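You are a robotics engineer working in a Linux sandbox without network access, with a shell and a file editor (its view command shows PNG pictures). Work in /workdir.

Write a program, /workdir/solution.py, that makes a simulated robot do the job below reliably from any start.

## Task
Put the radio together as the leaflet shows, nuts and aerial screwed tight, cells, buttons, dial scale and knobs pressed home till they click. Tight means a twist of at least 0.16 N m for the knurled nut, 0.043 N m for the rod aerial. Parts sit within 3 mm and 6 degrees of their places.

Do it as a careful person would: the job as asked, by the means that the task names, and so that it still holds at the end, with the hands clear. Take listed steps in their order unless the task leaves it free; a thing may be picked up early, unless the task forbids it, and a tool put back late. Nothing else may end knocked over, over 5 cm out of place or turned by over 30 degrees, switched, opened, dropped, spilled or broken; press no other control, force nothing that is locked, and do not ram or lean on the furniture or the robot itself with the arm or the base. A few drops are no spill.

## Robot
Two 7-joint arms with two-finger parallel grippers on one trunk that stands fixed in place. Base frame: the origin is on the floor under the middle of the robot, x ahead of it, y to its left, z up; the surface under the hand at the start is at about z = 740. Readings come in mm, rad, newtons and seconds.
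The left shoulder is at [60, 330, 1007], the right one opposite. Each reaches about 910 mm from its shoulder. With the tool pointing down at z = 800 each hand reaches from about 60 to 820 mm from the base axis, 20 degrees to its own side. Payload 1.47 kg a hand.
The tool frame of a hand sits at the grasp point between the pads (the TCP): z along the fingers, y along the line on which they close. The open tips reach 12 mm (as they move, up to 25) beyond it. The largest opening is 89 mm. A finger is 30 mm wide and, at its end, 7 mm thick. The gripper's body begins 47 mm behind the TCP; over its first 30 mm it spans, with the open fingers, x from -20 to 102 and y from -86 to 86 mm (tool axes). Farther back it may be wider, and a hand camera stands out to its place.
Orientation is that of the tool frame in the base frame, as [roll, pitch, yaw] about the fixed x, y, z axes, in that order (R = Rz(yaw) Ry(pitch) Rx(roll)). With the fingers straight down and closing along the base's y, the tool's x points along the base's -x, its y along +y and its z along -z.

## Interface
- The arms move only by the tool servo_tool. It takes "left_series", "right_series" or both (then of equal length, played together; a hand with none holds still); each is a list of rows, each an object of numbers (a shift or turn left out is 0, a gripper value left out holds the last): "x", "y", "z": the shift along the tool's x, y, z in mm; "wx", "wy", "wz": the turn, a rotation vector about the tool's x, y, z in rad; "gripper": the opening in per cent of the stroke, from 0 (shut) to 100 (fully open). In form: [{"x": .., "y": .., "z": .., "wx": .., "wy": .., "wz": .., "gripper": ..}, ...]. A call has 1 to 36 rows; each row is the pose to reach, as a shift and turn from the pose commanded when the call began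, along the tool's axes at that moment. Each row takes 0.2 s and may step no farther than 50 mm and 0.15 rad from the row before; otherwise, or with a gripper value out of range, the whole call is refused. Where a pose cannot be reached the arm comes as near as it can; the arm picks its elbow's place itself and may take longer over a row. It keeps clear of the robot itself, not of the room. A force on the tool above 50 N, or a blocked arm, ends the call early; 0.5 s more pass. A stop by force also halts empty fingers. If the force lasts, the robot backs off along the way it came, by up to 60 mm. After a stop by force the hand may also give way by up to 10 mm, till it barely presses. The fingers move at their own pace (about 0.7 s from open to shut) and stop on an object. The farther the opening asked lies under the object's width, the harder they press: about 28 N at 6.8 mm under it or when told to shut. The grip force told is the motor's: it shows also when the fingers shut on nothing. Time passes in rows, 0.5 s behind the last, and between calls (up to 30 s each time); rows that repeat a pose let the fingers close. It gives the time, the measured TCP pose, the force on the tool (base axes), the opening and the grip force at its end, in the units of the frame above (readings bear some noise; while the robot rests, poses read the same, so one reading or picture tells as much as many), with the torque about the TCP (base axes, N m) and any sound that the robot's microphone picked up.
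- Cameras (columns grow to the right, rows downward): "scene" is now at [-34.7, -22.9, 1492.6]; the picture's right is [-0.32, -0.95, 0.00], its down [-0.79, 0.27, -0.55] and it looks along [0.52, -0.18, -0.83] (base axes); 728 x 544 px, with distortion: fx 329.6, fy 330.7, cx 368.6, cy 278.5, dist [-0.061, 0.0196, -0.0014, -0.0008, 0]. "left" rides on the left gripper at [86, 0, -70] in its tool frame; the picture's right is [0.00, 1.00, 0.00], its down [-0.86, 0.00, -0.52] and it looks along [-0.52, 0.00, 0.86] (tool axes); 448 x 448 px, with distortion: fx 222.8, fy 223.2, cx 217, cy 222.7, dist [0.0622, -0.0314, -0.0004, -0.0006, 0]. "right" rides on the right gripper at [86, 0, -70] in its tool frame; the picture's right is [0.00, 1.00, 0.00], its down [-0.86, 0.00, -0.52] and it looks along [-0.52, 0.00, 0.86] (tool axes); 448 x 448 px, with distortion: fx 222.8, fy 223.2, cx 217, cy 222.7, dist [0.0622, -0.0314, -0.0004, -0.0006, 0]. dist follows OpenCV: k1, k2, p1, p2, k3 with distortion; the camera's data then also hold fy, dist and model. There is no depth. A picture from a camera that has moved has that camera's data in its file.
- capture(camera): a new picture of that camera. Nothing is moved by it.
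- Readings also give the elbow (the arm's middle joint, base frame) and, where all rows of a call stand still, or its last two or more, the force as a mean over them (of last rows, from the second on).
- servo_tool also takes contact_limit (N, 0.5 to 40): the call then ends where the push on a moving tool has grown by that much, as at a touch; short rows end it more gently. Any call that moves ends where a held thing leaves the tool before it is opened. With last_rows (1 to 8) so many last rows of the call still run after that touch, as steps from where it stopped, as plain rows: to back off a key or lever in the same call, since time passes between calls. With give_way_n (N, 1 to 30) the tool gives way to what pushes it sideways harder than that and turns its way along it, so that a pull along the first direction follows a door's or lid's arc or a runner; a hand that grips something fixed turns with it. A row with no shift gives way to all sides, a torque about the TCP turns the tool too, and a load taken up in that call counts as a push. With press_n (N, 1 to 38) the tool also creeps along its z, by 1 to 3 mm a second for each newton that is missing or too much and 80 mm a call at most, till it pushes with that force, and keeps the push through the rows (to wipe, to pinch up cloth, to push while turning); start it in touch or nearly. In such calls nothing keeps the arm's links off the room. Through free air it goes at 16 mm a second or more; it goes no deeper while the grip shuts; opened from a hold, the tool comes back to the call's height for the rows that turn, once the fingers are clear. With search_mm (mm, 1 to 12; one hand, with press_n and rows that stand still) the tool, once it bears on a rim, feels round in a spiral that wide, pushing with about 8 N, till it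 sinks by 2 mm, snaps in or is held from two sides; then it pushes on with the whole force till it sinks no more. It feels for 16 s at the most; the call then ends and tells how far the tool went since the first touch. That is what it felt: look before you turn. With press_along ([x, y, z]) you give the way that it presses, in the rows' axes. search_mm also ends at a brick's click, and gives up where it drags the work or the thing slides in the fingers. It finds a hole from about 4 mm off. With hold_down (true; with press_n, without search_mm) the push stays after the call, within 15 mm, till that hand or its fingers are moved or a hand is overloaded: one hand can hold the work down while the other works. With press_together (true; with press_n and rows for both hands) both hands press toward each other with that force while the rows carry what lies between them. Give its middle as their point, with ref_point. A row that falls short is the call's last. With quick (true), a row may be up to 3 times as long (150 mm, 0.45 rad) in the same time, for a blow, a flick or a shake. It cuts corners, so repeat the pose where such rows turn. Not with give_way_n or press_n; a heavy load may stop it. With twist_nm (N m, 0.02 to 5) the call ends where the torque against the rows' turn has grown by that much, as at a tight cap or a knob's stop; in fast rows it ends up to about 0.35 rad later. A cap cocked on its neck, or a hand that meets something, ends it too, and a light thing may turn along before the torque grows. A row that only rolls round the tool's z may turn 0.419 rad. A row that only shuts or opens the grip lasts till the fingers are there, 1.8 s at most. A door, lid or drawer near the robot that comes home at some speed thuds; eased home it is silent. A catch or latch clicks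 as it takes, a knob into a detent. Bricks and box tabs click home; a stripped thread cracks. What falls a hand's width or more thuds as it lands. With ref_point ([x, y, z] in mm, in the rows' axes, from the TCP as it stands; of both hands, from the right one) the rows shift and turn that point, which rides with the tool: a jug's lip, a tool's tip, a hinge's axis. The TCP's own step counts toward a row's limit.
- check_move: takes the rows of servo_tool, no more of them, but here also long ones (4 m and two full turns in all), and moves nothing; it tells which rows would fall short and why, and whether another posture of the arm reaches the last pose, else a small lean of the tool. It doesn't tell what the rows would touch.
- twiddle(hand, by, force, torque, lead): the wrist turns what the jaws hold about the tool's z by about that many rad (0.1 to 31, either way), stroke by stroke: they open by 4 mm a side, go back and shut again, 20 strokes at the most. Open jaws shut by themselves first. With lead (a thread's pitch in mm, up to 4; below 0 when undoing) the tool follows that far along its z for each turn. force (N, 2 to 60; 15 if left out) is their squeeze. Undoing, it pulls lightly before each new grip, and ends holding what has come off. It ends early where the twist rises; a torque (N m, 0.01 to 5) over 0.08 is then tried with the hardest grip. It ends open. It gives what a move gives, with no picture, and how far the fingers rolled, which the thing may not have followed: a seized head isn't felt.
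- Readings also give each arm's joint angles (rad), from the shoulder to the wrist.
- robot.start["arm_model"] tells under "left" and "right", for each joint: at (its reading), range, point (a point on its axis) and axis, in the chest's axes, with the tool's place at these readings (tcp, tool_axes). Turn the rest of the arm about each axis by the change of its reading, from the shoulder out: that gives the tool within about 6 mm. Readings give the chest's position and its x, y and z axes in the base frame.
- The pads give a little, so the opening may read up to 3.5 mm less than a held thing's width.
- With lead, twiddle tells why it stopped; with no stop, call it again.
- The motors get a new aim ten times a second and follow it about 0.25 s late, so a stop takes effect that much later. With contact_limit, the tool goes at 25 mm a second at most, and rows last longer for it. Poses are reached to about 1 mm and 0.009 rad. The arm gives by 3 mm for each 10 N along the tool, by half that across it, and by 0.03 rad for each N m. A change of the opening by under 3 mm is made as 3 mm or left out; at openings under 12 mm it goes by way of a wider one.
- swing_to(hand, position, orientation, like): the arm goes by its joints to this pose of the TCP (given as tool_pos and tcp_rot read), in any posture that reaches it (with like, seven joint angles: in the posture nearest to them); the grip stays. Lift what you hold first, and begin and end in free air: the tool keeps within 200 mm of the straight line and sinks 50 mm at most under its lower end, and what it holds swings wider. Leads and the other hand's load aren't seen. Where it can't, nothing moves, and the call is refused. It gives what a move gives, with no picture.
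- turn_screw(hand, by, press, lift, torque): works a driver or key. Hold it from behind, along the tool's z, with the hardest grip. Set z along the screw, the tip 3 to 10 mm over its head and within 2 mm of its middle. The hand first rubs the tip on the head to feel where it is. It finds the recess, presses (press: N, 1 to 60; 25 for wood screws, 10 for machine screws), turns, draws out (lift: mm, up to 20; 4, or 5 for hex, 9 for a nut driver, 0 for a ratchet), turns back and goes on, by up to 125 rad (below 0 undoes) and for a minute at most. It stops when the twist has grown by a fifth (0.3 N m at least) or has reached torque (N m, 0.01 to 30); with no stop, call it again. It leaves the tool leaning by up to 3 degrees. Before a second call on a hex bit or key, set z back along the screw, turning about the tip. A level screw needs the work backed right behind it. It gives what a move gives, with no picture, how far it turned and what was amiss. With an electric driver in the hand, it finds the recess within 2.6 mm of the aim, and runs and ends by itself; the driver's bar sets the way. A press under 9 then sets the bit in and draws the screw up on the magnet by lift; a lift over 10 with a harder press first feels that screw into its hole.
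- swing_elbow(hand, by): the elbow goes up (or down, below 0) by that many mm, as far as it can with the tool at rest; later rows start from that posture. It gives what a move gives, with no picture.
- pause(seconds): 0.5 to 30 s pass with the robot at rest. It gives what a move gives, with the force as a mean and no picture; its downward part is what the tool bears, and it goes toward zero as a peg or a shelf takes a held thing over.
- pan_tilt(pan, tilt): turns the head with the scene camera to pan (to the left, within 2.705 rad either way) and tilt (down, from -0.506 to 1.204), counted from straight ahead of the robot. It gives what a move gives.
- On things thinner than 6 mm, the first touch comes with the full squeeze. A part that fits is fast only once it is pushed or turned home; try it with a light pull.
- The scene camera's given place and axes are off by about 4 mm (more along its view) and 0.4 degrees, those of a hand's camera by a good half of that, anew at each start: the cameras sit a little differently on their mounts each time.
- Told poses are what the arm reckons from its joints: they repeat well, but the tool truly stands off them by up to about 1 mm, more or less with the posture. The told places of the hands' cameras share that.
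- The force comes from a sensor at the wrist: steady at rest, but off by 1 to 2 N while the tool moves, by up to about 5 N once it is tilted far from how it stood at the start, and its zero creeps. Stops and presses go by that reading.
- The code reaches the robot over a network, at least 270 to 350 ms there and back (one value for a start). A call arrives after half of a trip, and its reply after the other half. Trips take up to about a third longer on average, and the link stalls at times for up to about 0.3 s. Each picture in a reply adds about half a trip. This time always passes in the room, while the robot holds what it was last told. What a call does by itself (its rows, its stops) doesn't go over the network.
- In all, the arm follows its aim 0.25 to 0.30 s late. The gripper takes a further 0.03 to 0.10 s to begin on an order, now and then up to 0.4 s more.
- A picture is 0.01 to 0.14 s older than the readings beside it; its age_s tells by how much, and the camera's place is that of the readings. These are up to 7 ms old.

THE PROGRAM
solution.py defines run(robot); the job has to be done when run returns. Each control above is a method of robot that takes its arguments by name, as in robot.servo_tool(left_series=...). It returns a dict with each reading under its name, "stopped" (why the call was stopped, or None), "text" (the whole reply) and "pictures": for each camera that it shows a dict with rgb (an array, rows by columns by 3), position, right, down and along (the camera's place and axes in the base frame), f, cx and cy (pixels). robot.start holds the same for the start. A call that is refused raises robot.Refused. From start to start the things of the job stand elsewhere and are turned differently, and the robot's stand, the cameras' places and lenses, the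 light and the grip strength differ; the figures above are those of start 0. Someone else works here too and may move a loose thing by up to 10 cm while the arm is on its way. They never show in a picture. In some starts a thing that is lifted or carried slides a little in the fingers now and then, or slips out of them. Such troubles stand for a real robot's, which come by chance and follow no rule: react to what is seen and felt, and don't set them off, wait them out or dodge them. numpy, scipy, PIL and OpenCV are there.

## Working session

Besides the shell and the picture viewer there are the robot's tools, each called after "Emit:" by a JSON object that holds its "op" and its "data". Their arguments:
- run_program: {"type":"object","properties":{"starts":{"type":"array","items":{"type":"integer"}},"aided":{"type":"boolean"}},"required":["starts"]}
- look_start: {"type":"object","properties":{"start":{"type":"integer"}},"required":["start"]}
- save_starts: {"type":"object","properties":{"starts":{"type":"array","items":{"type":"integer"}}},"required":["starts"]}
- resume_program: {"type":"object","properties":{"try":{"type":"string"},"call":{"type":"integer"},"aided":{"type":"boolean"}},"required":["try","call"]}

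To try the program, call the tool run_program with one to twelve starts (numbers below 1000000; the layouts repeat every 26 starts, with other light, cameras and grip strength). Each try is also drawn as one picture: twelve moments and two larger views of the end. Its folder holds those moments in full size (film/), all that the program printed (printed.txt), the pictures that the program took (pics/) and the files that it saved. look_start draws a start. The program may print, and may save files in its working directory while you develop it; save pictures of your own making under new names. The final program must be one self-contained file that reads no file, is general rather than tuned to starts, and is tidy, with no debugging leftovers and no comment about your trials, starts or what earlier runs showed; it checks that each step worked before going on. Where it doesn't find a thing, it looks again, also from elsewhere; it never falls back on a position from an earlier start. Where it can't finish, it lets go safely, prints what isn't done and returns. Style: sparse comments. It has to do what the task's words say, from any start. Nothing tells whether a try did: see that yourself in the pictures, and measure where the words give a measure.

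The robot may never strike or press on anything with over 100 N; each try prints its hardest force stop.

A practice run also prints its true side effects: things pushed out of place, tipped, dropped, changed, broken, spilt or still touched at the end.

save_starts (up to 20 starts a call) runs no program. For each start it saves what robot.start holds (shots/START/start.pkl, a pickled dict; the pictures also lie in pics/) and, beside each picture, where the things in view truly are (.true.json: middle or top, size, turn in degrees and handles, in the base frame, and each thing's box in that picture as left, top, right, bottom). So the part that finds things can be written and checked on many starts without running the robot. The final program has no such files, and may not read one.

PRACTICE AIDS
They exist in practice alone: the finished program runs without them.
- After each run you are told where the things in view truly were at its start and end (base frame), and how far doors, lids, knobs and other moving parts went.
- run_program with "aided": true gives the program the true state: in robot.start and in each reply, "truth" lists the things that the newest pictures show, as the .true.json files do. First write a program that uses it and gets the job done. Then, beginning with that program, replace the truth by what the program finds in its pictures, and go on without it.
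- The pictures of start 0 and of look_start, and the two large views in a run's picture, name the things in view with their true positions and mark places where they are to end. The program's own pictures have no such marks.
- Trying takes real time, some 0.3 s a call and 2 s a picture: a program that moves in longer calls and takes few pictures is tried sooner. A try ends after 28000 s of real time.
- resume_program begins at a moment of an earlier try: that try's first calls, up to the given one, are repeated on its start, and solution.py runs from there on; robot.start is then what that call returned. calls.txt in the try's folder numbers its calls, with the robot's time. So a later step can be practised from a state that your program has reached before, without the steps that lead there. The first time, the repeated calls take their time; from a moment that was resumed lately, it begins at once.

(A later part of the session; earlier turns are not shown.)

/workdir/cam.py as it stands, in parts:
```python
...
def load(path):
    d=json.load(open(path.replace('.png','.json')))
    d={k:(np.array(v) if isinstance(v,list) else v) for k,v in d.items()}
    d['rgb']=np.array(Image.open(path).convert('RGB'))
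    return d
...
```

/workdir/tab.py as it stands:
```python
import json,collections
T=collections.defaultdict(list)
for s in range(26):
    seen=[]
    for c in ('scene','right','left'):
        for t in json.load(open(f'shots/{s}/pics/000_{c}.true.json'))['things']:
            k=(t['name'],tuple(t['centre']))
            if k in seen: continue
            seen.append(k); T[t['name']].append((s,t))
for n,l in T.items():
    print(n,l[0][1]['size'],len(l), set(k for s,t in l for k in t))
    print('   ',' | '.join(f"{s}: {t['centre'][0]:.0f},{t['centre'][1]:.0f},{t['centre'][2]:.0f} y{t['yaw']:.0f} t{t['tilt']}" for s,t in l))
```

```bash
cd /workdir && cat f2.py f3.py && cat mont.py && ls runs runs/* | head -80 && python3 tab.py
```

```text
from dv import *
import f1
from ortho import *
B=f1.B
par,T,VT=pickle.load(open('tmp/ch.pkl','rb'))
vs={k:V(B[k]) for k in VT}
for k in vs: vs[k].T=VT[k]
def b2(p):
    g=type('P',(),p); S=[]
    for s in (-1,1):
        S.append((box(g.tx+s*g.tw/2,g.tx+s*(g.tw/2-g.tt),g.ty-g.td/2,g.ty+g.td/2,11,g.tz),'grey'))
        S.append((box(g.tx-g.tw/2+g.tt,g.tx+g.tw/2-g.tt,g.ty+s*g.td/2,g.ty+s*(g.td/2-g.tt),11,g.tz),'grey'))
        for t in (-1,1): S.append((box(s*26.5-1.1,s*26.5+1.1,g.fy+t*g.fi,g.fy+t*g.fo,g.f0,g.f1),'grey'))
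    return S
p2,_=pfit(b2,dict(tx=-42,ty=1,tw=28.5,td=17.5,tz=15,tt=1.6,fy=25,fi=5.5,fo=8,f0=51.6,f1=63),list(vs.values()),T,free='tx ty tw td tz fy fi fo f1'.split(),psig=(.01,.00001),osig=(.01,)*3+(1e-5,)*3,wins=(2,2,1.5,1.2,1,1))
def pp(v):
    p=dict(v.p); p['position']=v.T[:3,3]; p['right'],p['down'],p['along']=v.T[:3,:3].T; return p
fr=(T[:3,3],*T[:3,:3].T)
ims=[grid(show(side([pp(vs['071'])],fr,26.5,5,45,35,72,12)[0],1.7),5,72,12,5),
 grid(show(np.median(top([pp(vs[k]) for k in ('011','017','023','029','035','041','047','095','118')],fr,15,-62,-22,-15,17,12),0),2),-62,17,12,5)]
# panel
def b3(p):
    g=type('P',(),p)
    S=[(extrude(outline(g.bx,g.by,g.br),g.z0,g.z1),'cream'),(slab(g.hw,g.hd,g.z1,g.hz,(g.hx,g.hy)),'dark')]
    for k,c in enumerate(('red','yellow','blue')):
        at=(g.b0+k*g.bp,g.bY); S+=[(slab(g.q,g.q,g.z1,g.z1+.1,at),c),(lathe((g.r,g.z1),(g.r,g.bz-1.5),(g.r-1,g.bz),at=at,sides=16),'dark')]
    for s,kx in ((-1,g.k0),(1,g.k1)):
        S+=[(disc(g.hr,g.z1,g.z1+.1,(s*g.sx,0),16),'dark'),(disc(g.kd,g.z1,g.z1+g.kh,(kx,g.ky),24),'steel'),(lathe((g.kr,g.z1),(g.kr,g.kz-1.5),(g.kr-1,g.kz),at=(kx,g.ky),sides=16),'steel')]
    S+=[(disc(g.ad,g.z1,g.z1+g.ah,(g.ax,g.ay),24),'steel'),(lathe((g.ar,g.z1),(g.ar,g.az-1.5),(g.ar-1,g.az),at=(g.ax,g.ay),sides=16),'steel')]
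    return S
pv={k:V(B[k]) for k in ('124','130','136','141','147','153','158','172')}
Tp=pose((489,-553,740))@turn(Z,86)
fr=frame(489,-553,740,86)
ims.append(grid(show(np.median(top([B[k] for k in ('124','130','136','141')],fr,8,-95,95,-50,50,6),0),1.1),-95,50,6))
p3,Tp=pfit(b3,dict(bx=178,by=92,br=10,z0=4,z1=8,hw=73,hd=23,hz=21,hx=-1,hy=-28,b0=-56,bp=24,bY=29,q=18,r=2,bz=16,k0=-62,k1=62,ky=-28,hr=3.4,sx=75,kd=6,kh=1,kr=3,kz=18,ad=7,ah=1,ax=48,ay=29,ar=2,az=17),list(pv.values()),Tp,wins=(6,5,4,4,3,3,2,2,1.5,1.5,1.2),prior=3)
sh=Shape(b3(p3),1)
ims+=[overlay(pv[k],sh,Tp,2,1) for k in ('153','158','130')]
sheet(ims,'tmp/a.png')
from dv import *
B=pickle.load(open('tmp/ba_006_start0.pkl','rb')); L=pickle.load(open('tmp/ba_007_start0.pkl','rb'))
G=lambda p:type('P',(),p)
ims=[]
def go(name,b,par,views,T,show,s=3,wins=(6,5,4,4,3,3,2,2,1.5,1.5,1.2),gain=1.2,**k):
    print(name); vs=[V(p) for p in views]
    p,T=pfit(b,par,vs,T,wins=wins,prior=3,spacing=1,**k); sh=Shape(b(p),1.3)
    for i in show: ims.append(overlay(vs[i],sh,T,s,gain,5))
def b3(p):
    g=G(p)
    S=[(extrude(outline(g.bx,g.by,g.br),g.z0,g.z1),'cream'),(slab(g.hw,g.hd,g.z1,g.hz,(g.hx,g.hy)),'dark')]
    for k,c in enumerate(('red','yellow','blue')):
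        at=(g.b0+k*g.bp,g.bY); S+=[(slab(g.q,g.q2,g.z1,g.z1+.1,at),c),(lathe((g.r,g.z1),(g.r,g.bz-1.5),(g.r-1,g.bz),at=at,sides=16),'dark')]
    for s,kx in ((-1,g.k0),(1,g.k1)):
        S+=[(disc(g.hr,g.z1,g.z1+.1,(s*g.sx,0),16),'dark'),(disc(g.kd,g.z1,g.z1+.6,(kx,g.ky),24),'steel'),(lathe((g.kr,g.z1),(g.kr,g.kz-1.5),(g.kr-1,g.kz),at=(kx,g.ky),sides=16),'steel')]
    S+=[(disc(g.ad,g.z1,g.z1+g.ah,(g.ax,g.ay),24),'steel'),(lathe((g.ar,g.z1),(g.ar,g.az-1.5),(g.ar-1,g.az),at=(g.ax,g.ay),sides=16),'steel')]
    return S
go('panel',b3,dict(bx=178,by=92,br=10,z0=5,z1=9,hw=73,hd=23,hz=20,hx=0,hy=-28,b0=-54,bp=26,bY=29,q=20,q2=16,r=2,bz=17,k0=-60,k1=60,ky=-28,hr=3.2,sx=75,kd=5.6,kr=3,kz=19,ad=7,ah=1,ax=45,ay=29,ar=2,az=18),[B[k] for k in ('124','130','136','141','147','153','158','172')],pose((489,-553,740))@turn(Z,86),[],wins=(3,3,2,2,1.5,1.5,1.2))
def handle(p):
    g=G(p); S=[(slab(g.gw,g.gd,g.g0,g.g1),'brown')]
    for s in (-1,1):
        S+=[(extrude(outline(g.x1-g.x0,g.d,2,3)+[s*(g.x1+g.x0)/2,0],0,g.t),'steel'),(disc(g.hr,g.t,g.t+.1,(s*g.hx,0),16),'dark')]
        S+=[(np.array([(s*x,y,z) for x,z in ((g.x0,0),(g.x0+2,g.t),(g.x2+2,g.g0+1),(g.x2,g.g0+1)) for y in (-g.d/2,g.d/2)]),'steel')]
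    return S
go('handle',handle,dict(gw=72,gd=16,g0=30,g1=37,x0=47,x1=86,d=16,t=3,hr=3.3,hx=75,x2=35),[B[k] for k in ('011','017','023','029','065','071','077','083','183','189','118')],pose((645,-295,740))@turn(Z,-90),[4,8],2,wins=(4,4,3,3,2,2,1.5,1.2))
def cab(p):
    g=G(p); o=outline(g.x,g.y,g.r); i=outline(g.x-2*g.t,g.y-2*g.t,g.r-g.t)
    return [(extrude(np.array([o[k-1],o[k],i[k],i[k-1]]),0,g.h),'maroon') for k in range(len(o))]+[(box(g.a0,g.a1,-g.y/2-.3,-g.y/2,g.c0,g.c1),'olive')]
go('cab',cab,dict(x=178,y=92,r=10,t=3.5,h=88,a0=-76,a1=76,c0=8,c1=78),[B[k] for k in ('166','172','178')],pose((678,-629,740))@turn(Z,-123),[],2)
go('cab0',cab,dict(x=178,y=92,r=10,t=3.5,h=88,a0=-76,a1=76,c0=8,c1=78),[B[k] for k in ('011','029','053','077','083','153','147')],pose((683,-544,740))@turn(Z,-123),[4],2)
def sp(p):
    g=G(p); return [(slab(g.w,g.w,0,g.t),'steel'),(lathe((g.r0,g.t),(g.r1,g.z1)),'steel'),(disc(g.r2,g.z1,g.z2),'dark')]
go('speaker',sp,dict(w=58,t=2.5,r0=20,r1=11,z1=12,r2=11.5,z2=20.5),[L[k] for k in ('006','012','019')]+[B['023']],pose((278,-59,740))@turn(Z,-140),[1,2],2)
def cell(p):
    g=G(p); R=turn(Y,90); return [(apply(pose((0,0,12.5))@R,a),c) for a,c in ((disc(g.r,-24.5,g.x1),'blue'),(disc(g.r+.02,g.x1,g.x2),'red'),(disc(g.r2,g.x2,g.x3,sides=16),'steel'))]
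go('cell',cell,dict(r=12.5,x1=11,x2=23,x3=24.5,r2=3.2),[L[k] for k in ('025','032','038')],pose((421,53,740))@turn(Z,125),[1,2])
def knob(p):
    g=G(p); return [(disc(g.r,0,g.z1),'light'),(lathe((g.r1,g.z1),(g.r1,g.z2),(g.r2,g.z3)),'light')]
go('tuning',knob,dict(r=14,z1=9,r1=13.7,z2=14,r2=12,z3=15.5),[L[k] for k in ('044','051')],pose((494,176,740)),[0,1])
go('volume',knob,dict(r=11,z1=9,r1=10.7,z2=14,r2=9,z3=15.5),[B[k] for k in ('023','065','071','029','017','189')],pose((458,-291,740)),[1,2],gain=2.5)
def nut(p):
    g=G(p); return [(disc(g.r0,0,g.z1,sides=16),'brass'),(disc(g.r,g.z1,g.z2),'brass'),(disc(g.h,g.z2,g.z2+.1,sides=16),'dark')]
go('nut',nut,dict(r0=6,z1=3,r=11,z2=13,h=3),[L[k] for k in ('057','063','012','038')],pose((405,-104,740)),[0,1,2])
def but(p):
    g=G(p); return [(lathe((g.r,0),(g.r,g.z1),(g.r2,g.z2)),'blue')]
go('button',but,dict(r=8,z1=12,r2=7,z2=13),[B[k] for k in ('017','023','059','065','071','189')],pose((460,-216,740)),[2,3])
def dial(p):
    g=G(p); return [(slab(g.w,g.d,g.z0,g.z1),'cream'),(slab(g.a,g.b,8,g.z0),'dark'),(slab(g.w,g.l,g.z1,g.z1+.1),'dark'),(box(g.x0,g.x1,-7.5,7.5,g.z1,g.z1+.15),'red')]
go('dial',dial,dict(w=68,d=18,z0=16,z1=19.5,a=46,b=10,l=1,x0=6.5,x1=7.7),[L[k] for k in ('070','076','082')],pose((534,-41,740))@turn(Z,-90),[1,2],2,wins=(3,3,2,2,1.5,1.2))
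def rod(p):
    g=G(p); return [(apply(pose((0,0,14.5))@turn(Y,90),a),c) for a,c in ((disc(g.r,-g.l,g.l,sides=24),'dark'),(disc(g.r2,-g.l2,g.l2,sides=24),'copper'))]
go('rod',rod,dict(r=5,l=50,r2=6.3,l2=23),[L[k] for k in ('088','094','051','032')],pose((534,65,740))@turn(Z,-90),[1],2)
def tr(p):
    g=G(p); return [(slab(g.w,g.d,-g.h/2,g.h/2),'grey'),(box(-g.a,g.a,-g.d/2-.2,g.d/2+.2,g.z0,g.z1),'yellow')]
go('transformer',tr,dict(w=24,d=13,h=22,a=6,z0=-5,z1=5),[L[k] for k in ('102','108','114')],pose((701,112,755))@turn(Z,-24)@turn(Y,24),[0,1,2],osig=(2,2,2,.1,.1,.1),gain=1.6)
def bd(p):
    g=G(p); return [(slab(g.w,1.6,0,g.h),'green')]
go('amp',bd,dict(w=44,h=70),[L[k] for k in ('120','126','135')],pose((657,-13,748))@turn(Z,-90)@turn(X,3),[0,1],osig=(3,2,.3,.01,.05,.02),s=2.5)
go('tuner',bd,dict(w=56,h=60),[L[k] for k in ('135','141','126')],pose((657,-89,748))@turn(Z,-90)@turn(X,2),[0,1],osig=(3,2,.3,.01,.05,.02),s=2.5)
def ae(p):
    g=G(p); return [(disc(g.r0,0,g.z0,sides=16),'steel'),(disc(g.r1,g.z0,g.z1,sides=16),'steel'),(disc(g.r2,g.z1,g.z2,sides=16),'steel'),(lathe((g.r3,g.z2),(g.r3,g.z3-2),(g.r3-1,g.z3),sides=16),'dark')]
go('aerial',ae,dict(r0=6.5,z0=12,r1=4.5,z1=96,r2=3.3,z2=102,r3=4.3,z3=109),[L[k] for k in ('146','141','135')]+[B[k] for k in ('011','017','059','065','189')],pose((658,-149,748)),[0,4],osig=(2,2,.3,.02,.02,.02),s=2.5)
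sheet(ims,'tmp/a.png',1700)
import sys
from PIL import Image, ImageDraw
def mont(files,out,scale=2,cols=2,rot=True,crop=None,label=True):
    ims=[]
    for f in files:
        im=Image.open(f).convert('RGB')
        if crop: im=im.crop(crop)
        if rot and 'scene' not in f: im=im.rotate(180)
        im=im.resize((int(im.width*scale),int(im.height*scale)),Image.LANCZOS)
        if label: ImageDraw.Draw(im).text((3,3),f.split('/')[-1],fill=(255,0,255))
        ims.append(im)
    w=max(i.width for i in ims);h=max(i.height for i in ims)
    W=Image.new('RGB',(w*min(cols,len(ims)),h*((len(ims)+cols-1)//cols)))
    for i,im in enumerate(ims): W.paste(im,((i%cols)*w,(i//cols)*h))
    W.save(out)
if __name__=='__main__':
    mont(sys.argv[5:],sys.argv[1],float(sys.argv[2]),int(sys.argv[3]),bool(int(sys.argv[4])))
runs:
002_start1
004_start0
005_start0
006_start0
007_start0
008_start0

runs/002_start1:
pics

runs/004_start0:
calls.txt
film
film.png
log.pkl
pics
printed.txt
solution.py

runs/005_start0:
calls.txt
film
film.png
log.pkl
pics
printed.txt
solution.py

runs/006_start0:
calls.txt
film
film.png
log.pkl
pics
printed.txt
solution.py

runs/007_start0:
calls.txt
film
film.png
log.pkl
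pics
printed.txt
solution.py

runs/008_start0:
calls.txt
film
film.png
log.pkl
pics
printed.txt
solution.py
radio chassis [178.0, 92.0, 113.0] 26 {'centre', 'yaw', 'tilt', 'name', 'size', 'foot_top_z', 'box'}
    0: 556,-286,796 y-90 t0 | 1: 440,-455,796 y-162 t0 | 2: 501,-410,796 y-136 t0 | 3: 529,-406,796 y-86 t0 | 4: 552,-323,796 y-77 t0 | 5: 419,-288,796 y-67 t0 | 6: 537,-304,796 y-84 t0 | 7: 443,-304,796 y95 t0 | 8: 366,-276,796 y145 t0 | 9: 439,-345,796 y-112 t0 | 10: 540,-282,796 y-93 t0 | 11: 608,-351,796 y66 t0 | 12: 538,-358,796 y-94 t0 | 13: 504,-333,796 y-158 t0 | 14: 532,-344,796 y-97 t0 | 15: 424,-381,796 y-154 t0 | 16: 485,-373,796 y-1 t0 | 17: 357,-366,796 y-8 t0 | 18: 590,-322,796 y-89 t0 | 19: 516,-303,796 y83 t0 | 20: 439,-325,796 y38 t0 | 21: 490,-260,796 y179 t0 | 22: 560,-286,796 y-92 t0 | 23: 548,-310,796 y-89 t0 | 24: 447,-328,796 y-10 t0 | 25: 542,-290,796 y98 t0
transformer [24.0, 13.0, 22.0] 26 {'centre', 'yaw', 'tilt', 'name', 'size', 'foot_top_z', 'box'}
    0: 701,112,755 y-24 t24 | 1: 705,-51,751 y3 t0 | 2: 425,-288,751 y-162 t0 | 3: 701,-393,751 y-133 t0 | 4: 627,58,759 y24 t0 | 5: 732,83,751 y26 t0 | 6: 765,36,751 y123 t0 | 7: 620,-26,759 y87 t0 | 8: 427,193,751 y-157 t0 | 9: 584,50,759 y137 t0 | 10: 407,-76,751 y-83 t0 | 11: 339,0,751 y-53 t0 | 12: 531,179,751 y-72 t0 | 13: 445,79,751 y-34 t0 | 14: 710,-152,751 y88 t0 | 15: 675,19,759 y-67 t0 | 16: 451,-66,751 y127 t0 | 17: 406,-64,751 y-4 t0 | 18: 358,-129,751 y-108 t0 | 19: 478,182,751 y-86 t0 | 20: 366,-11,751 y-158 t0 | 21: 702,-76,755 y-146 t19 | 22: 478,-128,759 y164 t0 | 23: 411,-165,751 y-37 t0 | 24: 660,136,751 y37 t0 | 25: 551,18,759 y142 t0
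square speaker [58.0, 21.0, 58.0] 26 {'centre', 'yaw', 'tilt', 'name', 'size', 'foot_top_z', 'box'}
    0: 278,-59,750 y-140 t90 | 1: 755,3,750 y37 t90 | 2: 738,25,750 y171 t90 | 3: 551,13,758 y-154 t90 | 4: 568,41,761 y81 t90 | 5: 360,96,750 y-112 t90 | 6: 591,-129,761 y-171 t85 | 7: 757,74,750 y-121 t90 | 8: 672,169,750 y-15 t90 | 9: 689,198,750 y-172 t90 | 10: 283,143,750 y-137 t90 | 11: 691,173,750 y-99 t90 | 12: 833,34,750 y-111 t90 | 13: 434,-92,750 y-22 t90 | 14: 591,57,758 y150 t90 | 15: 705,-21,756 y-164 t88 | 16: 445,-246,750 y153 t90 | 17: 703,40,756 y-169 t88 | 18: 753,112,756 y66 t98 | 19: 724,101,750 y-80 t90 | 20: 541,-171,758 y-164 t90 | 21: 369,-89,750 y-161 t90 | 22: 841,80,750 y65 t90 | 23: 496,-35,757 y53 t82 | 24: 575,-169,758 y109 t90 | 25: 832,93,750 y-45 t90
amplifier board [44.0, 10.0, 70.0] 26 {'centre', 'yaw', 'tilt', 'name', 'size', 'foot_top_z', 'box'}
    0: 654,-13,783 y-90 t3 | 1: 654,-113,783 y-90 t3 | 2: 654,-63,783 y-90 t3 | 3: 654,-113,783 y-90 t3 | 4: 654,-13,783 y-90 t3 | 5: 654,-13,783 y-90 t3 | 6: 654,-13,783 y-90 t3 | 7: 654,-13,783 y-90 t3 | 8: 654,-13,783 y-90 t3 | 9: 654,-13,783 y-90 t3 | 10: 654,-13,783 y-90 t3 | 11: 699,-20,783 y-90 t3 | 12: 695,-58,783 y-89 t3 | 13: 704,-63,783 y-90 t3 | 14: 654,-13,783 y-90 t3 | 15: 654,-63,783 y-90 t3 | 16: 704,-63,783 y-90 t3 | 17: 662,-23,783 y-88 t3 | 18: 704,-13,783 y-90 t3 | 19: 654,-13,783 y-90 t3 | 20: 654,-13,783 y-90 t3 | 21: 654,-13,783 y-90 t3 | 22: 654,-13,783 y-90 t3 | 23: 704,-13,783 y-90 t3 | 24: 654,-63,783 y-90 t3 | 25: 654,-13,783 y-90 t3
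tuner board [56.0, 10.0, 60.0] 26 {'centre', 'yaw', 'tilt', 'name', 'size', 'foot_top_z', 'box'}
    0: 655,-89,778 y-90 t2 | 1: 655,-189,778 y-90 t2 | 2: 655,-139,778 y-90 t2 | 3: 655,-189,778 y-90 t2 | 4: 655,-89,778 y-90 t2 | 5: 655,-89,778 y-90 t2 | 6: 655,-89,778 y-90 t2 | 7: 655,-89,778 y-90 t2 | 8: 655,-89,778 y-90 t2 | 9: 655,-89,778 y-90 t2 | 10: 655,-89,778 y-90 t2 | 11: 700,-96,778 y-90 t2 | 12: 697,-134,778 y-89 t2 | 13: 705,-139,778 y-90 t2 | 14: 655,-89,778 y-90 t2 | 15: 655,-139,778 y-90 t2 | 16: 705,-139,778 y-90 t2 | 17: 666,-99,778 y-88 t2 | 18: 705,-89,778 y-90 t2 | 19: 655,-89,778 y-90 t2 | 20: 655,-89,778 y-90 t2 | 21: 655,-89,778 y-90 t2 | 22: 655,-89,778 y-90 t2 | 23: 705,-89,778 y-90 t2 | 24: 655,-139,778 y-90 t2 | 25: 655,-89,778 y-90 t2
ferrite rod [100.0, 13.0, 13.0] 26 {'centre', 'yaw', 'tilt', 'name', 'size', 'foot_top_z', 'box'}
    0: 534,65,754 y-90 t0 | 1: 739,-244,746 y-79 t22 | 2: 590,-97,754 y123 t0 | 3: 798,-28,746 y81 t0 | 4: 505,214,746 y106 t0 | 5: 804,28,746 y-160 t0 | 6: 411,-3,749 y30 t5 | 7: 534,65,754 y-90 t0 | 8: 479,41,755 y17 t1 | 9: 518,98,754 y-98 t0 | 10: 413,-187,746 y-26 t0 | 11: 338,130,746 y-44 t0 | 12: 384,-300,746 y-124 t0 | 13: 619,149,746 y96 t0 | 14: 789,66,746 y-165 t0 | 15: 387,93,746 y22 t0 | 16: 542,109,747 y175 t8 | 17: 496,29,754 y178 t0 | 18: 536,-181,746 y2 t0 | 19: 735,-5,746 y108 t0 | 20: 476,106,754 y-68 t0 | 21: 822,122,746 y-176 t0 | 22: 713,198,746 y-7 t0 | 23: 701,181,746 y-49 t0 | 24: 360,-222,746 y20 t0 | 25: 403,-251,746 y-41 t0
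radio cabinet [178.0, 92.0, 88.0] 26 {'centre', 'yaw', 'tilt', 'name', 'size', 'foot_top_z', 'box'}
    0: 683,-544,784 y-123 t0 | 1: 657,-698,784 y-41 t0 | 2: 764,-614,784 y-153 t0 | 3: 703,-673,784 y-103 t0 | 4: 632,-569,784 y-9 t0 | 5: 703,-617,784 y100 t0 | 6: 722,-603,784 y86 t0 | 7: 698,-600,784 y120 t0 | 8: 630,-578,784 y12 t0 | 9: 606,-547,784 y-82 t0 | 10: 667,-554,784 y42 t0 | 11: 753,-603,784 y124 t0 | 12: 781,-609,784 y173 t0 | 13: 757,-619,784 y21 t0 | 14: 699,-589,784 y-107 t0 | 15: 659,-558,784 y-80 t0 | 16: 823,-581,784 y3 t0 | 17: 638,-618,784 y82 t0 | 18: 715,-612,784 y-48 t0 | 19: 768,-562,784 y-146 t0 | 20: 642,-558,784 y-173 t0 | 21: 670,-639,784 y-72 t0 | 22: 721,-553,784 y158 t0 | 23: 654,-517,784 y109 t0 | 24: 639,-585,784 y-85 t0 | 25: 756,-553,784 y33 t0
control panel [178.0, 92.0, 21.0] 26 {'centre', 'yaw', 'tilt', 'name', 'size', 'foot_top_z', 'box'}
    0: 489,-553,750 y86 t0 | 1: 382,-668,750 y-138 t0 | 2: 515,-677,750 y-174 t0 | 3: 386,-711,750 y10 t0 | 4: 338,-487,750 y80 t0 | 5: 431,-552,750 y-156 t0 | 6: 466,-537,750 y15 t0 | 7: 464,-510,750 y-49 t0 | 8: 426,-573,750 y118 t0 | 9: 427,-601,750 y89 t0 | 10: 315,-374,750 y56 t0 | 11: 561,-611,750 y58 t0 | 12: 492,-625,750 y119 t0 | 13: 522,-613,750 y-154 t0 | 14: 327,-401,750 y3 t0 | 15: 474,-625,750 y-140 t0 | 16: 620,-563,750 y-97 t0 | 17: 392,-533,750 y-142 t0 | 18: 436,-558,750 y-21 t0 | 19: 451,-625,750 y177 t0 | 20: 431,-566,750 y72 t0 | 21: 432,-587,750 y5 t0 | 22: 436,-506,750 y79 t0 | 23: 403,-504,750 y26 t0 | 24: 467,-589,750 y-123 t0 | 25: 466,-598,750 y125 t0
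carrying handle [172.0, 16.0, 37.0] 26 {'centre', 'yaw', 'tilt', 'name', 'size', 'foot_top_z', 'box'}
    0: 645,-295,758 y-90 t0 | 1: 654,-407,758 y-94 t0 | 2: 647,-429,758 y-97 t0 | 3: 645,-467,758 y-78 t0 | 4: 359,-329,758 y12 t0 | 5: 645,-295,758 y-90 t0 | 6: 664,-340,758 y73 t0 | 7: 658,-284,758 y-143 t0 | 8: 487,-419,758 y-19 t0 | 9: 625,-221,758 y8 t0 | 10: 653,-296,758 y-79 t0 | 11: 395,-331,758 y-45 t0 | 12: 661,-424,758 y-92 t0 | 13: 696,-332,758 y-100 t0 | 14: 640,-331,758 y-92 t0 | 15: 636,-374,758 y-130 t0 | 16: 704,-330,758 y40 t0 | 17: 641,-388,758 y171 t0 | 18: 704,-369,758 y-109 t0 | 19: 393,-352,758 y62 t0 | 20: 647,-275,758 y-87 t0 | 21: 626,-321,758 y-88 t0 | 22: 720,-139,758 y90 t0 | 23: 669,-303,758 y-107 t0 | 24: 656,-373,758 y85 t0 | 25: 638,-348,758 y-87 t0
radio cell [49.0, 25.0, 25.0] 78 {'centre', 'yaw', 'tilt', 'name', 'size', 'foot_top_z', 'box'}
    0: 759,71,753 y39 t0 | 0: 374,96,753 y59 t0 | 0: 620,113,761 y-40 t0 | 1: 335,-75,753 y-140 t0 | 1: 606,-231,761 y173 t0 | 1: 593,103,753 y-7 t0 | 2: 572,57,761 y12 t0 | 2: 537,142,753 y-81 t0 | 2: 704,108,753 y-43 t0 | 3: 752,-46,753 y101 t0 | 3: 316,10,753 y7 t0 | 3: 535,-265,761 y149 t0 | 4: 364,141,753 y-173 t0 | 4: 715,-311,753 y-63 t0 | 4: 285,-129,753 y-127 t0 | 5: 529,-120,761 y-35 t0 | 5: 700,-281,753 y-56 t0 | 5: 376,-142,753 y52 t0 | 6: 828,43,753 y-83 t0 | 6: 421,170,753 y-74 t0 | 6: 393,62,753 y172 t0 | 7: 623,65,761 y42 t0 | 7: 561,180,753 y162 t0 | 7: 595,-158,761 y-24 t0 | 8: 582,31,761 y93 t0 | 8: 382,-137,753 y90 t0 | 8: 680,-306,753 y-100 t0 | 9: 638,171,753 y-50 t113 | 9: 705,-77,753 y-104 t0 | 9: 409,-48,753 y147 t0 | 10: 549,-141,761 y-100 t0 | 10: 702,73,758 y-157 t13 | 10: 774,119,753 y166 t0 | 11: 524,-49,761 y20 t0 | 11: 639,-145,761 y-73 t0 | 11: 412,-86,753 y107 t0 |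 12: 604,68,761 y52 t0 | 12: 358,-153,753 y-3 t0 | 12: 714,-348,753 y69 t0 | 13: 532,-186,761 y132 t0 | 13: 832,15,753 y74 t0 | 13: 750,90,753 y8 t0 | 14: 321,-151,753 y145 t0 | 14: 611,193,753 y39 t0 | 14: 402,-229,753 y163 t0 | 15: 552,99,753 y60 t0 | 15: 702,-249,753 y156 t0 | 15: 459,-29,761 y85 t0 | 16: 601,-203,761 y40 t0 | 16: 596,165,753 y136 t0 | 16: 731,66,761 y-167 t0 | 17: 521,-204,757 y110 t12 | 17: 556,197,753 y-8 t0 | 17: 491,-304,753 y-122 t0 | 18: 508,15,761 y-128 t0 | 18: 613,218,753 y-37 t0 | 18: 536,95,761 y-4 t0 | 19: 464,-167,761 y-87 t0 | 19: 353,-150,753 y-103 t0 | 19: 376,-110,753 y113 t32 | 20: 559,200,753 y12 t22 | 20: 374,-175,753 y-120 t0 | 20: 697,-299,753 y-120 t0 | 21: 363,-4,753 y-83 t0 | 21: 589,212,753 y94 t0 | 21: 490,-385,753 y-174 t0 | 22: 670,-323,753 y99 t0 | 22: 298,-264,753 y92 t0 | 22: 312,0,753 y-175 t0 | 23: 642,-129,761 y10 t0 | 23: 351,-65,753 y16 t0 | 23: 850,65,753 y-99 t0 | 24: 589,66,761 y32 t0 | 24: 374,-52,753 y-20 t0 | 24: 755,-29,753 y-111 t0 | 25: 724,-214,753 y147 t0 | 25: 392,81,753 y58 t0 | 25: 476,-4,761 y-63 t0
knurled nut [22.0, 22.0, 13.0] 52 {'centre', 'yaw', 'tilt', 'name', 'size', 'foot_top_z', 'box'}
    0: 711,-270,746 y161 t0 | 0: 405,-104,746 y156 t0 | 1: 704,-118,746 y39 t0 | 1: 476,52,746 y94 t0 | 2: 713,-351,746 y-113 t0 | 2: 329,-208,746 y90 t0 | 3: 478,-95,754 y171 t0 | 3: 404,-195,746 y49 t0 | 4: 818,-60,746 y-162 t0 | 4: 772,-93,746 y133 t0 | 5: 364,-74,746 y111 t0 | 5: 320,-127,746 y157 t0 | 6: 586,-42,754 y101 t0 | 6: 324,-200,746 y-97 t0 | 7: 401,-143,746 y-88 t0 | 7: 323,-12,746 y-177 t0 | 8: 579,-269,746 y10 t0 | 8: 486,90,754 y145 t0 | 9: 770,66,746 y-42 t0 | 9: 469,-9,754 y-98 t0 | 10: 696,-120,748 y146 t17 | 10: 439,-280,746 y19 t0 | 11: 770,29,746 y-67 t0 | 11: 555,-220,746 y-145 t0 | 12: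 444,-409,746 y39 t0 | 12: 661,126,746 y28 t0 | 13: 661,-161,754 y84 t0 | 13: 519,-481,746 y-146 t0 | 14: 697,-269,746 y-16 t0 | 14: 620,-116,754 y52 t0 | 15: 616,-75,754 y141 t0 | 15: 358,-121,746 y66 t0 | 16: 739,-442,746 y-136 t0 | 16: 318,-90,746 y33 t0 | 17: 374,-267,746 y128 t0 | 17: 457,-125,750 y47 t48 | 18: 386,-372,746 y-144 t0 | 18: 401,-197,746 y-166 t0 | 19: 685,174,746 y160 t0 | 19: 735,-258,746 y-6 t0 | 20: 390,72,746 y-141 t0 | 20: 376,-66,746 y165 t0 | 21: 638,109,754 y-55 t0 | 21: 390,-394,746 y103 t0 | 22: 729,88,746 y8 t0 | 22: 435,-252,746 y-51 t0 | 23: 747,-365,746 y67 t0 | 23: 610,34,754 y160 t0 | 24: 596,-421,746 y8 t0 | 24: 360,-416,746 y1 t0 | 25: 491,126,750 y96 t46 | 25: 376,-330,746 y-69 t0
red band button [16.0, 16.0, 13.0] 25 {'centre', 'yaw', 'tilt', 'name', 'size', 'foot_top_z', 'box'}
    0: 602,-67,754 y-171 t0 | 1: 330,-8,746 y137 t0 | 2: 602,-186,754 y52 t0 | 3: 381,-22,746 y-15 t0 | 4: 575,-120,754 y-179 t0 | 5: 460,113,754 y-85 t0 | 6: 658,185,746 y-40 t0 | 7: 488,-48,754 y-56 t0 | 8: 561,168,746 y-105 t0 | 9: 551,-98,754 y164 t0 | 10: 501,65,754 y-40 t0 | 11: 498,-235,746 y-10 t0 | 12: 348,-75,746 y-124 t0 | 13: 626,-198,754 y106 t0 | 14: 355,140,746 y-90 t0 | 15: 566,32,754 y-58 t0 | 16: 655,103,746 y14 t0 | 17: 520,-363,746 y-41 t0 | 19: 607,-171,754 y-167 t0 | 20: 415,-84,746 y164 t0 | 21: 634,68,754 y21 t0 | 22: 478,-267,746 y-14 t0 | 23: 595,-192,746 y121 t0 | 24: 835,-128,746 y97 t0 | 25: 370,-68,746 y100 t0
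yellow band button [16.0, 16.0, 13.0] 25 {'centre', 'yaw', 'tilt', 'name', 'size', 'foot_top_z', 'box'}
    0: 708,-129,746 y-19 t0 | 1: 515,-11,754 y-126 t0 | 2: 691,-239,746 y46 t0 | 3: 405,37,746 y-32 t0 | 4: 285,46,746 y-171 t0 | 5: 538,-344,746 y-47 t0 | 6: 481,-128,754 y13 t0 | 7: 439,38,748 y-91 t90 | 8: 660,-208,746 y10 t0 | 9: 700,-173,746 y129 t0 | 10: 560,215,746 y-11 t0 | 11: 784,-151,746 y-49 t0 | 12: 367,-196,746 y52 t0 | 13: 706,33,754 y-13 t0 | 14: 702,-219,746 y-179 t0 | 15: 503,-7,754 y75 t0 | 16: 768,-12,746 y-67 t0 | 17: 716,-142,748 y-88 t90 | 18: 494,-230,746 y-175 t0 | 19: 492,-106,754 y-49 t0 | 21: 364,-187,746 y80 t0 | 22: 478,-222,746 y32 t0 | 23: 441,123,746 y2 t0 | 24: 384,144,746 y-116 t0 | 25: 728,121,746 y160 t0
blue band button [16.0, 16.0, 13.0] 2 {'centre', 'yaw', 'tilt', 'name', 'size', 'foot_top_z', 'box'}
    18: 703,-241,746 y143 t0 | 20: 784,35,746 y34 t0
```

View /workdir/start0/pics/000_scene.png

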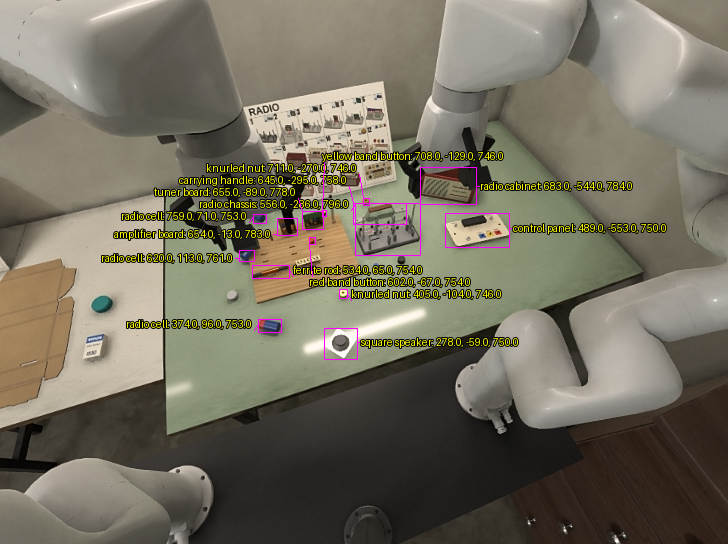

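```bash
cd /workdir && ls runs/006_start0/pics | grep png | tr '\n' ' '; echo; ls runs/007_start0/pics | grep png | tr '\n' ' '; echo; ls runs/005_start0/pics | grep png | tr '\n' ' ';  ls runs/004_start0/pics | grep png | tr '\n' ' '; python3 mont.py tmp/a.png 1.2 3 1 runs/006_start0/pics/011_right.png runs/006_start0/pics/065_right.png runs/006_start0/pics/153_right.png runs/007_start0/pics/012_left.png runs/007_start0/pics/076_left.png runs/007_start0/pics/126_left.png; python3 -c "
import pickle
s=pickle.load(open('shots/0/start.pkl','rb'))
print(s.keys()); import pprint; pprint.pprint(s['arm_model'],width=200)"
```

```text
000_left.png 000_right.png 000_scene.png 004_scene.png 006_left.png 011_right.png 017_right.png 023_right.png 029_right.png 035_right.png 041_right.png 047_right.png 053_right.png 059_right.png 065_right.png 071_right.png 077_right.png 083_right.png 089_right.png 095_right.png 101_right.png 107_right.png 113_right.png 118_right.png 124_right.png 130_right.png 136_right.png 141_right.png 147_right.png 153_right.png 158_right.png 166_right.png 172_right.png 178_right.png 183_right.png 189_right.png 
000_left.png 000_right.png 000_scene.png 006_left.png 012_left.png 019_left.png 025_left.png 032_left.png 038_left.png 044_left.png 051_left.png 057_left.png 063_left.png 070_left.png 076_left.png 082_left.png 088_left.png 094_left.png 102_left.png 108_left.png 114_left.png 120_left.png 126_left.png 135_left.png 141_left.png 146_left.png 
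000_left.png 000_right.png 000_scene.png 005_right.png 007_right.png 009_right.png 012_right.png 014_right.png 016_right.png 019_right.png 021_right.png 023_right.png 026_right.png 028_right.png 030_right.png 033_right.png 035_right.png 037_right.png 040_right.png 042_right.png 044_right.png 000_left.png 000_right.png 000_scene.png 002_scene.png 005_right.png 008_right.png 010_right.png dict_keys(['stopped', 'text', 'clock', 'left_tool_pos', 'left_tcp_rot', 'left_force', 'left_wrist_torque', 'left_gripper_width', 'left_grasp_force', 'left_joint angles', 'left_elbow', 'right_tool_pos', 'right_tcp_rot', 'right_force', 'right_wrist_torque', 'right_gripper_width', 'right_grasp_force', 'right_joint angles', 'right_elbow', 'chest position', 'chest axes', 'head pan, tilt', 'pictures', 'arm_model'])
{'left': {'at': [0.7758, -0.24819, 0.07121, 1.80816, 0.0185, 1.58005, -2.29738],
          'axis': [[0.0, 0.0, -1.0], [0.7003, 0.7139, 0.0], [0.1753, -0.172, -0.9694], [0.7477, 0.6638, 0.0175], [-0.6637, 0.7479, -0.0102], [0.7479, 0.6638, -0.001], [0.0001, 0.0014, 1.0]],
          'point': [[60.0, 330.0, 0.0], [60.0, 330.0, 0.0], [8.6, 380.4, 284.0], [42.3, 342.2, 296.9], [268.1, 85.7, 377.9], [268.1, 85.7, 377.9], [318.5, 28.7, 280.9]],
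          'range': [[-3.05433, 3.05433], [-2.02458, 2.05949], [-3.05433, 3.05433], [-0.05236, 3.15905], [-3.05433, 3.05433], [-1.65806, 3.10669], [-3.05433, 3.05433]],
          'slides': [False, False, False, False, False, False, False],
          'tcp': [318.5, 28.5, 131.1],
          'tool_axes': [[-1.0, 0.0007, 0.0001], [0.0007, 1.0, -0.0014], [-0.0001, -0.0014, -1.0]]},
 'right': {'at': [1.29399, -0.89745, -0.66567, 2.14187, -0.51295, 1.75126, -2.40541],
           'axis': [[0.0, 0.0, 1.0], [-0.9619, 0.2733, 0.0], [-0.2137, -0.752, 0.6236], [-0.6512, 0.5854, 0.4829], [0.7281, 0.6613, 0.1802], [-0.6724, 0.7402, 0.0002], [0.0004, 0.0007, -1.0]],
           'point': [[60.0, -330.0, 0.0], [60.0, -330.0, 0.0], [-2.6, -550.3, 182.7], [35.6, -534.4, 215.0], [301.6, -344.3, 343.1], [301.6, -344.3, 343.1], [357.9, -293.1, 246.2]],
           'range': [[-3.05433, 3.05433], [-2.02458, 2.05949], [-3.05433, 3.05433], [-0.05236, 3.15905], [-3.05433, 3.05433], [-1.65806, 3.10669], [-3.05433, 3.05433]],
           'slides': [False, False, False, False, False, False, False],
           'tcp': [357.9, -293.0, 96.4],
           'tool_axes': [[-1.0, -0.0012, -0.0004], [-0.0012, 1.0, 0.0007], [0.0004, 0.0007, -1.0]]}}
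```

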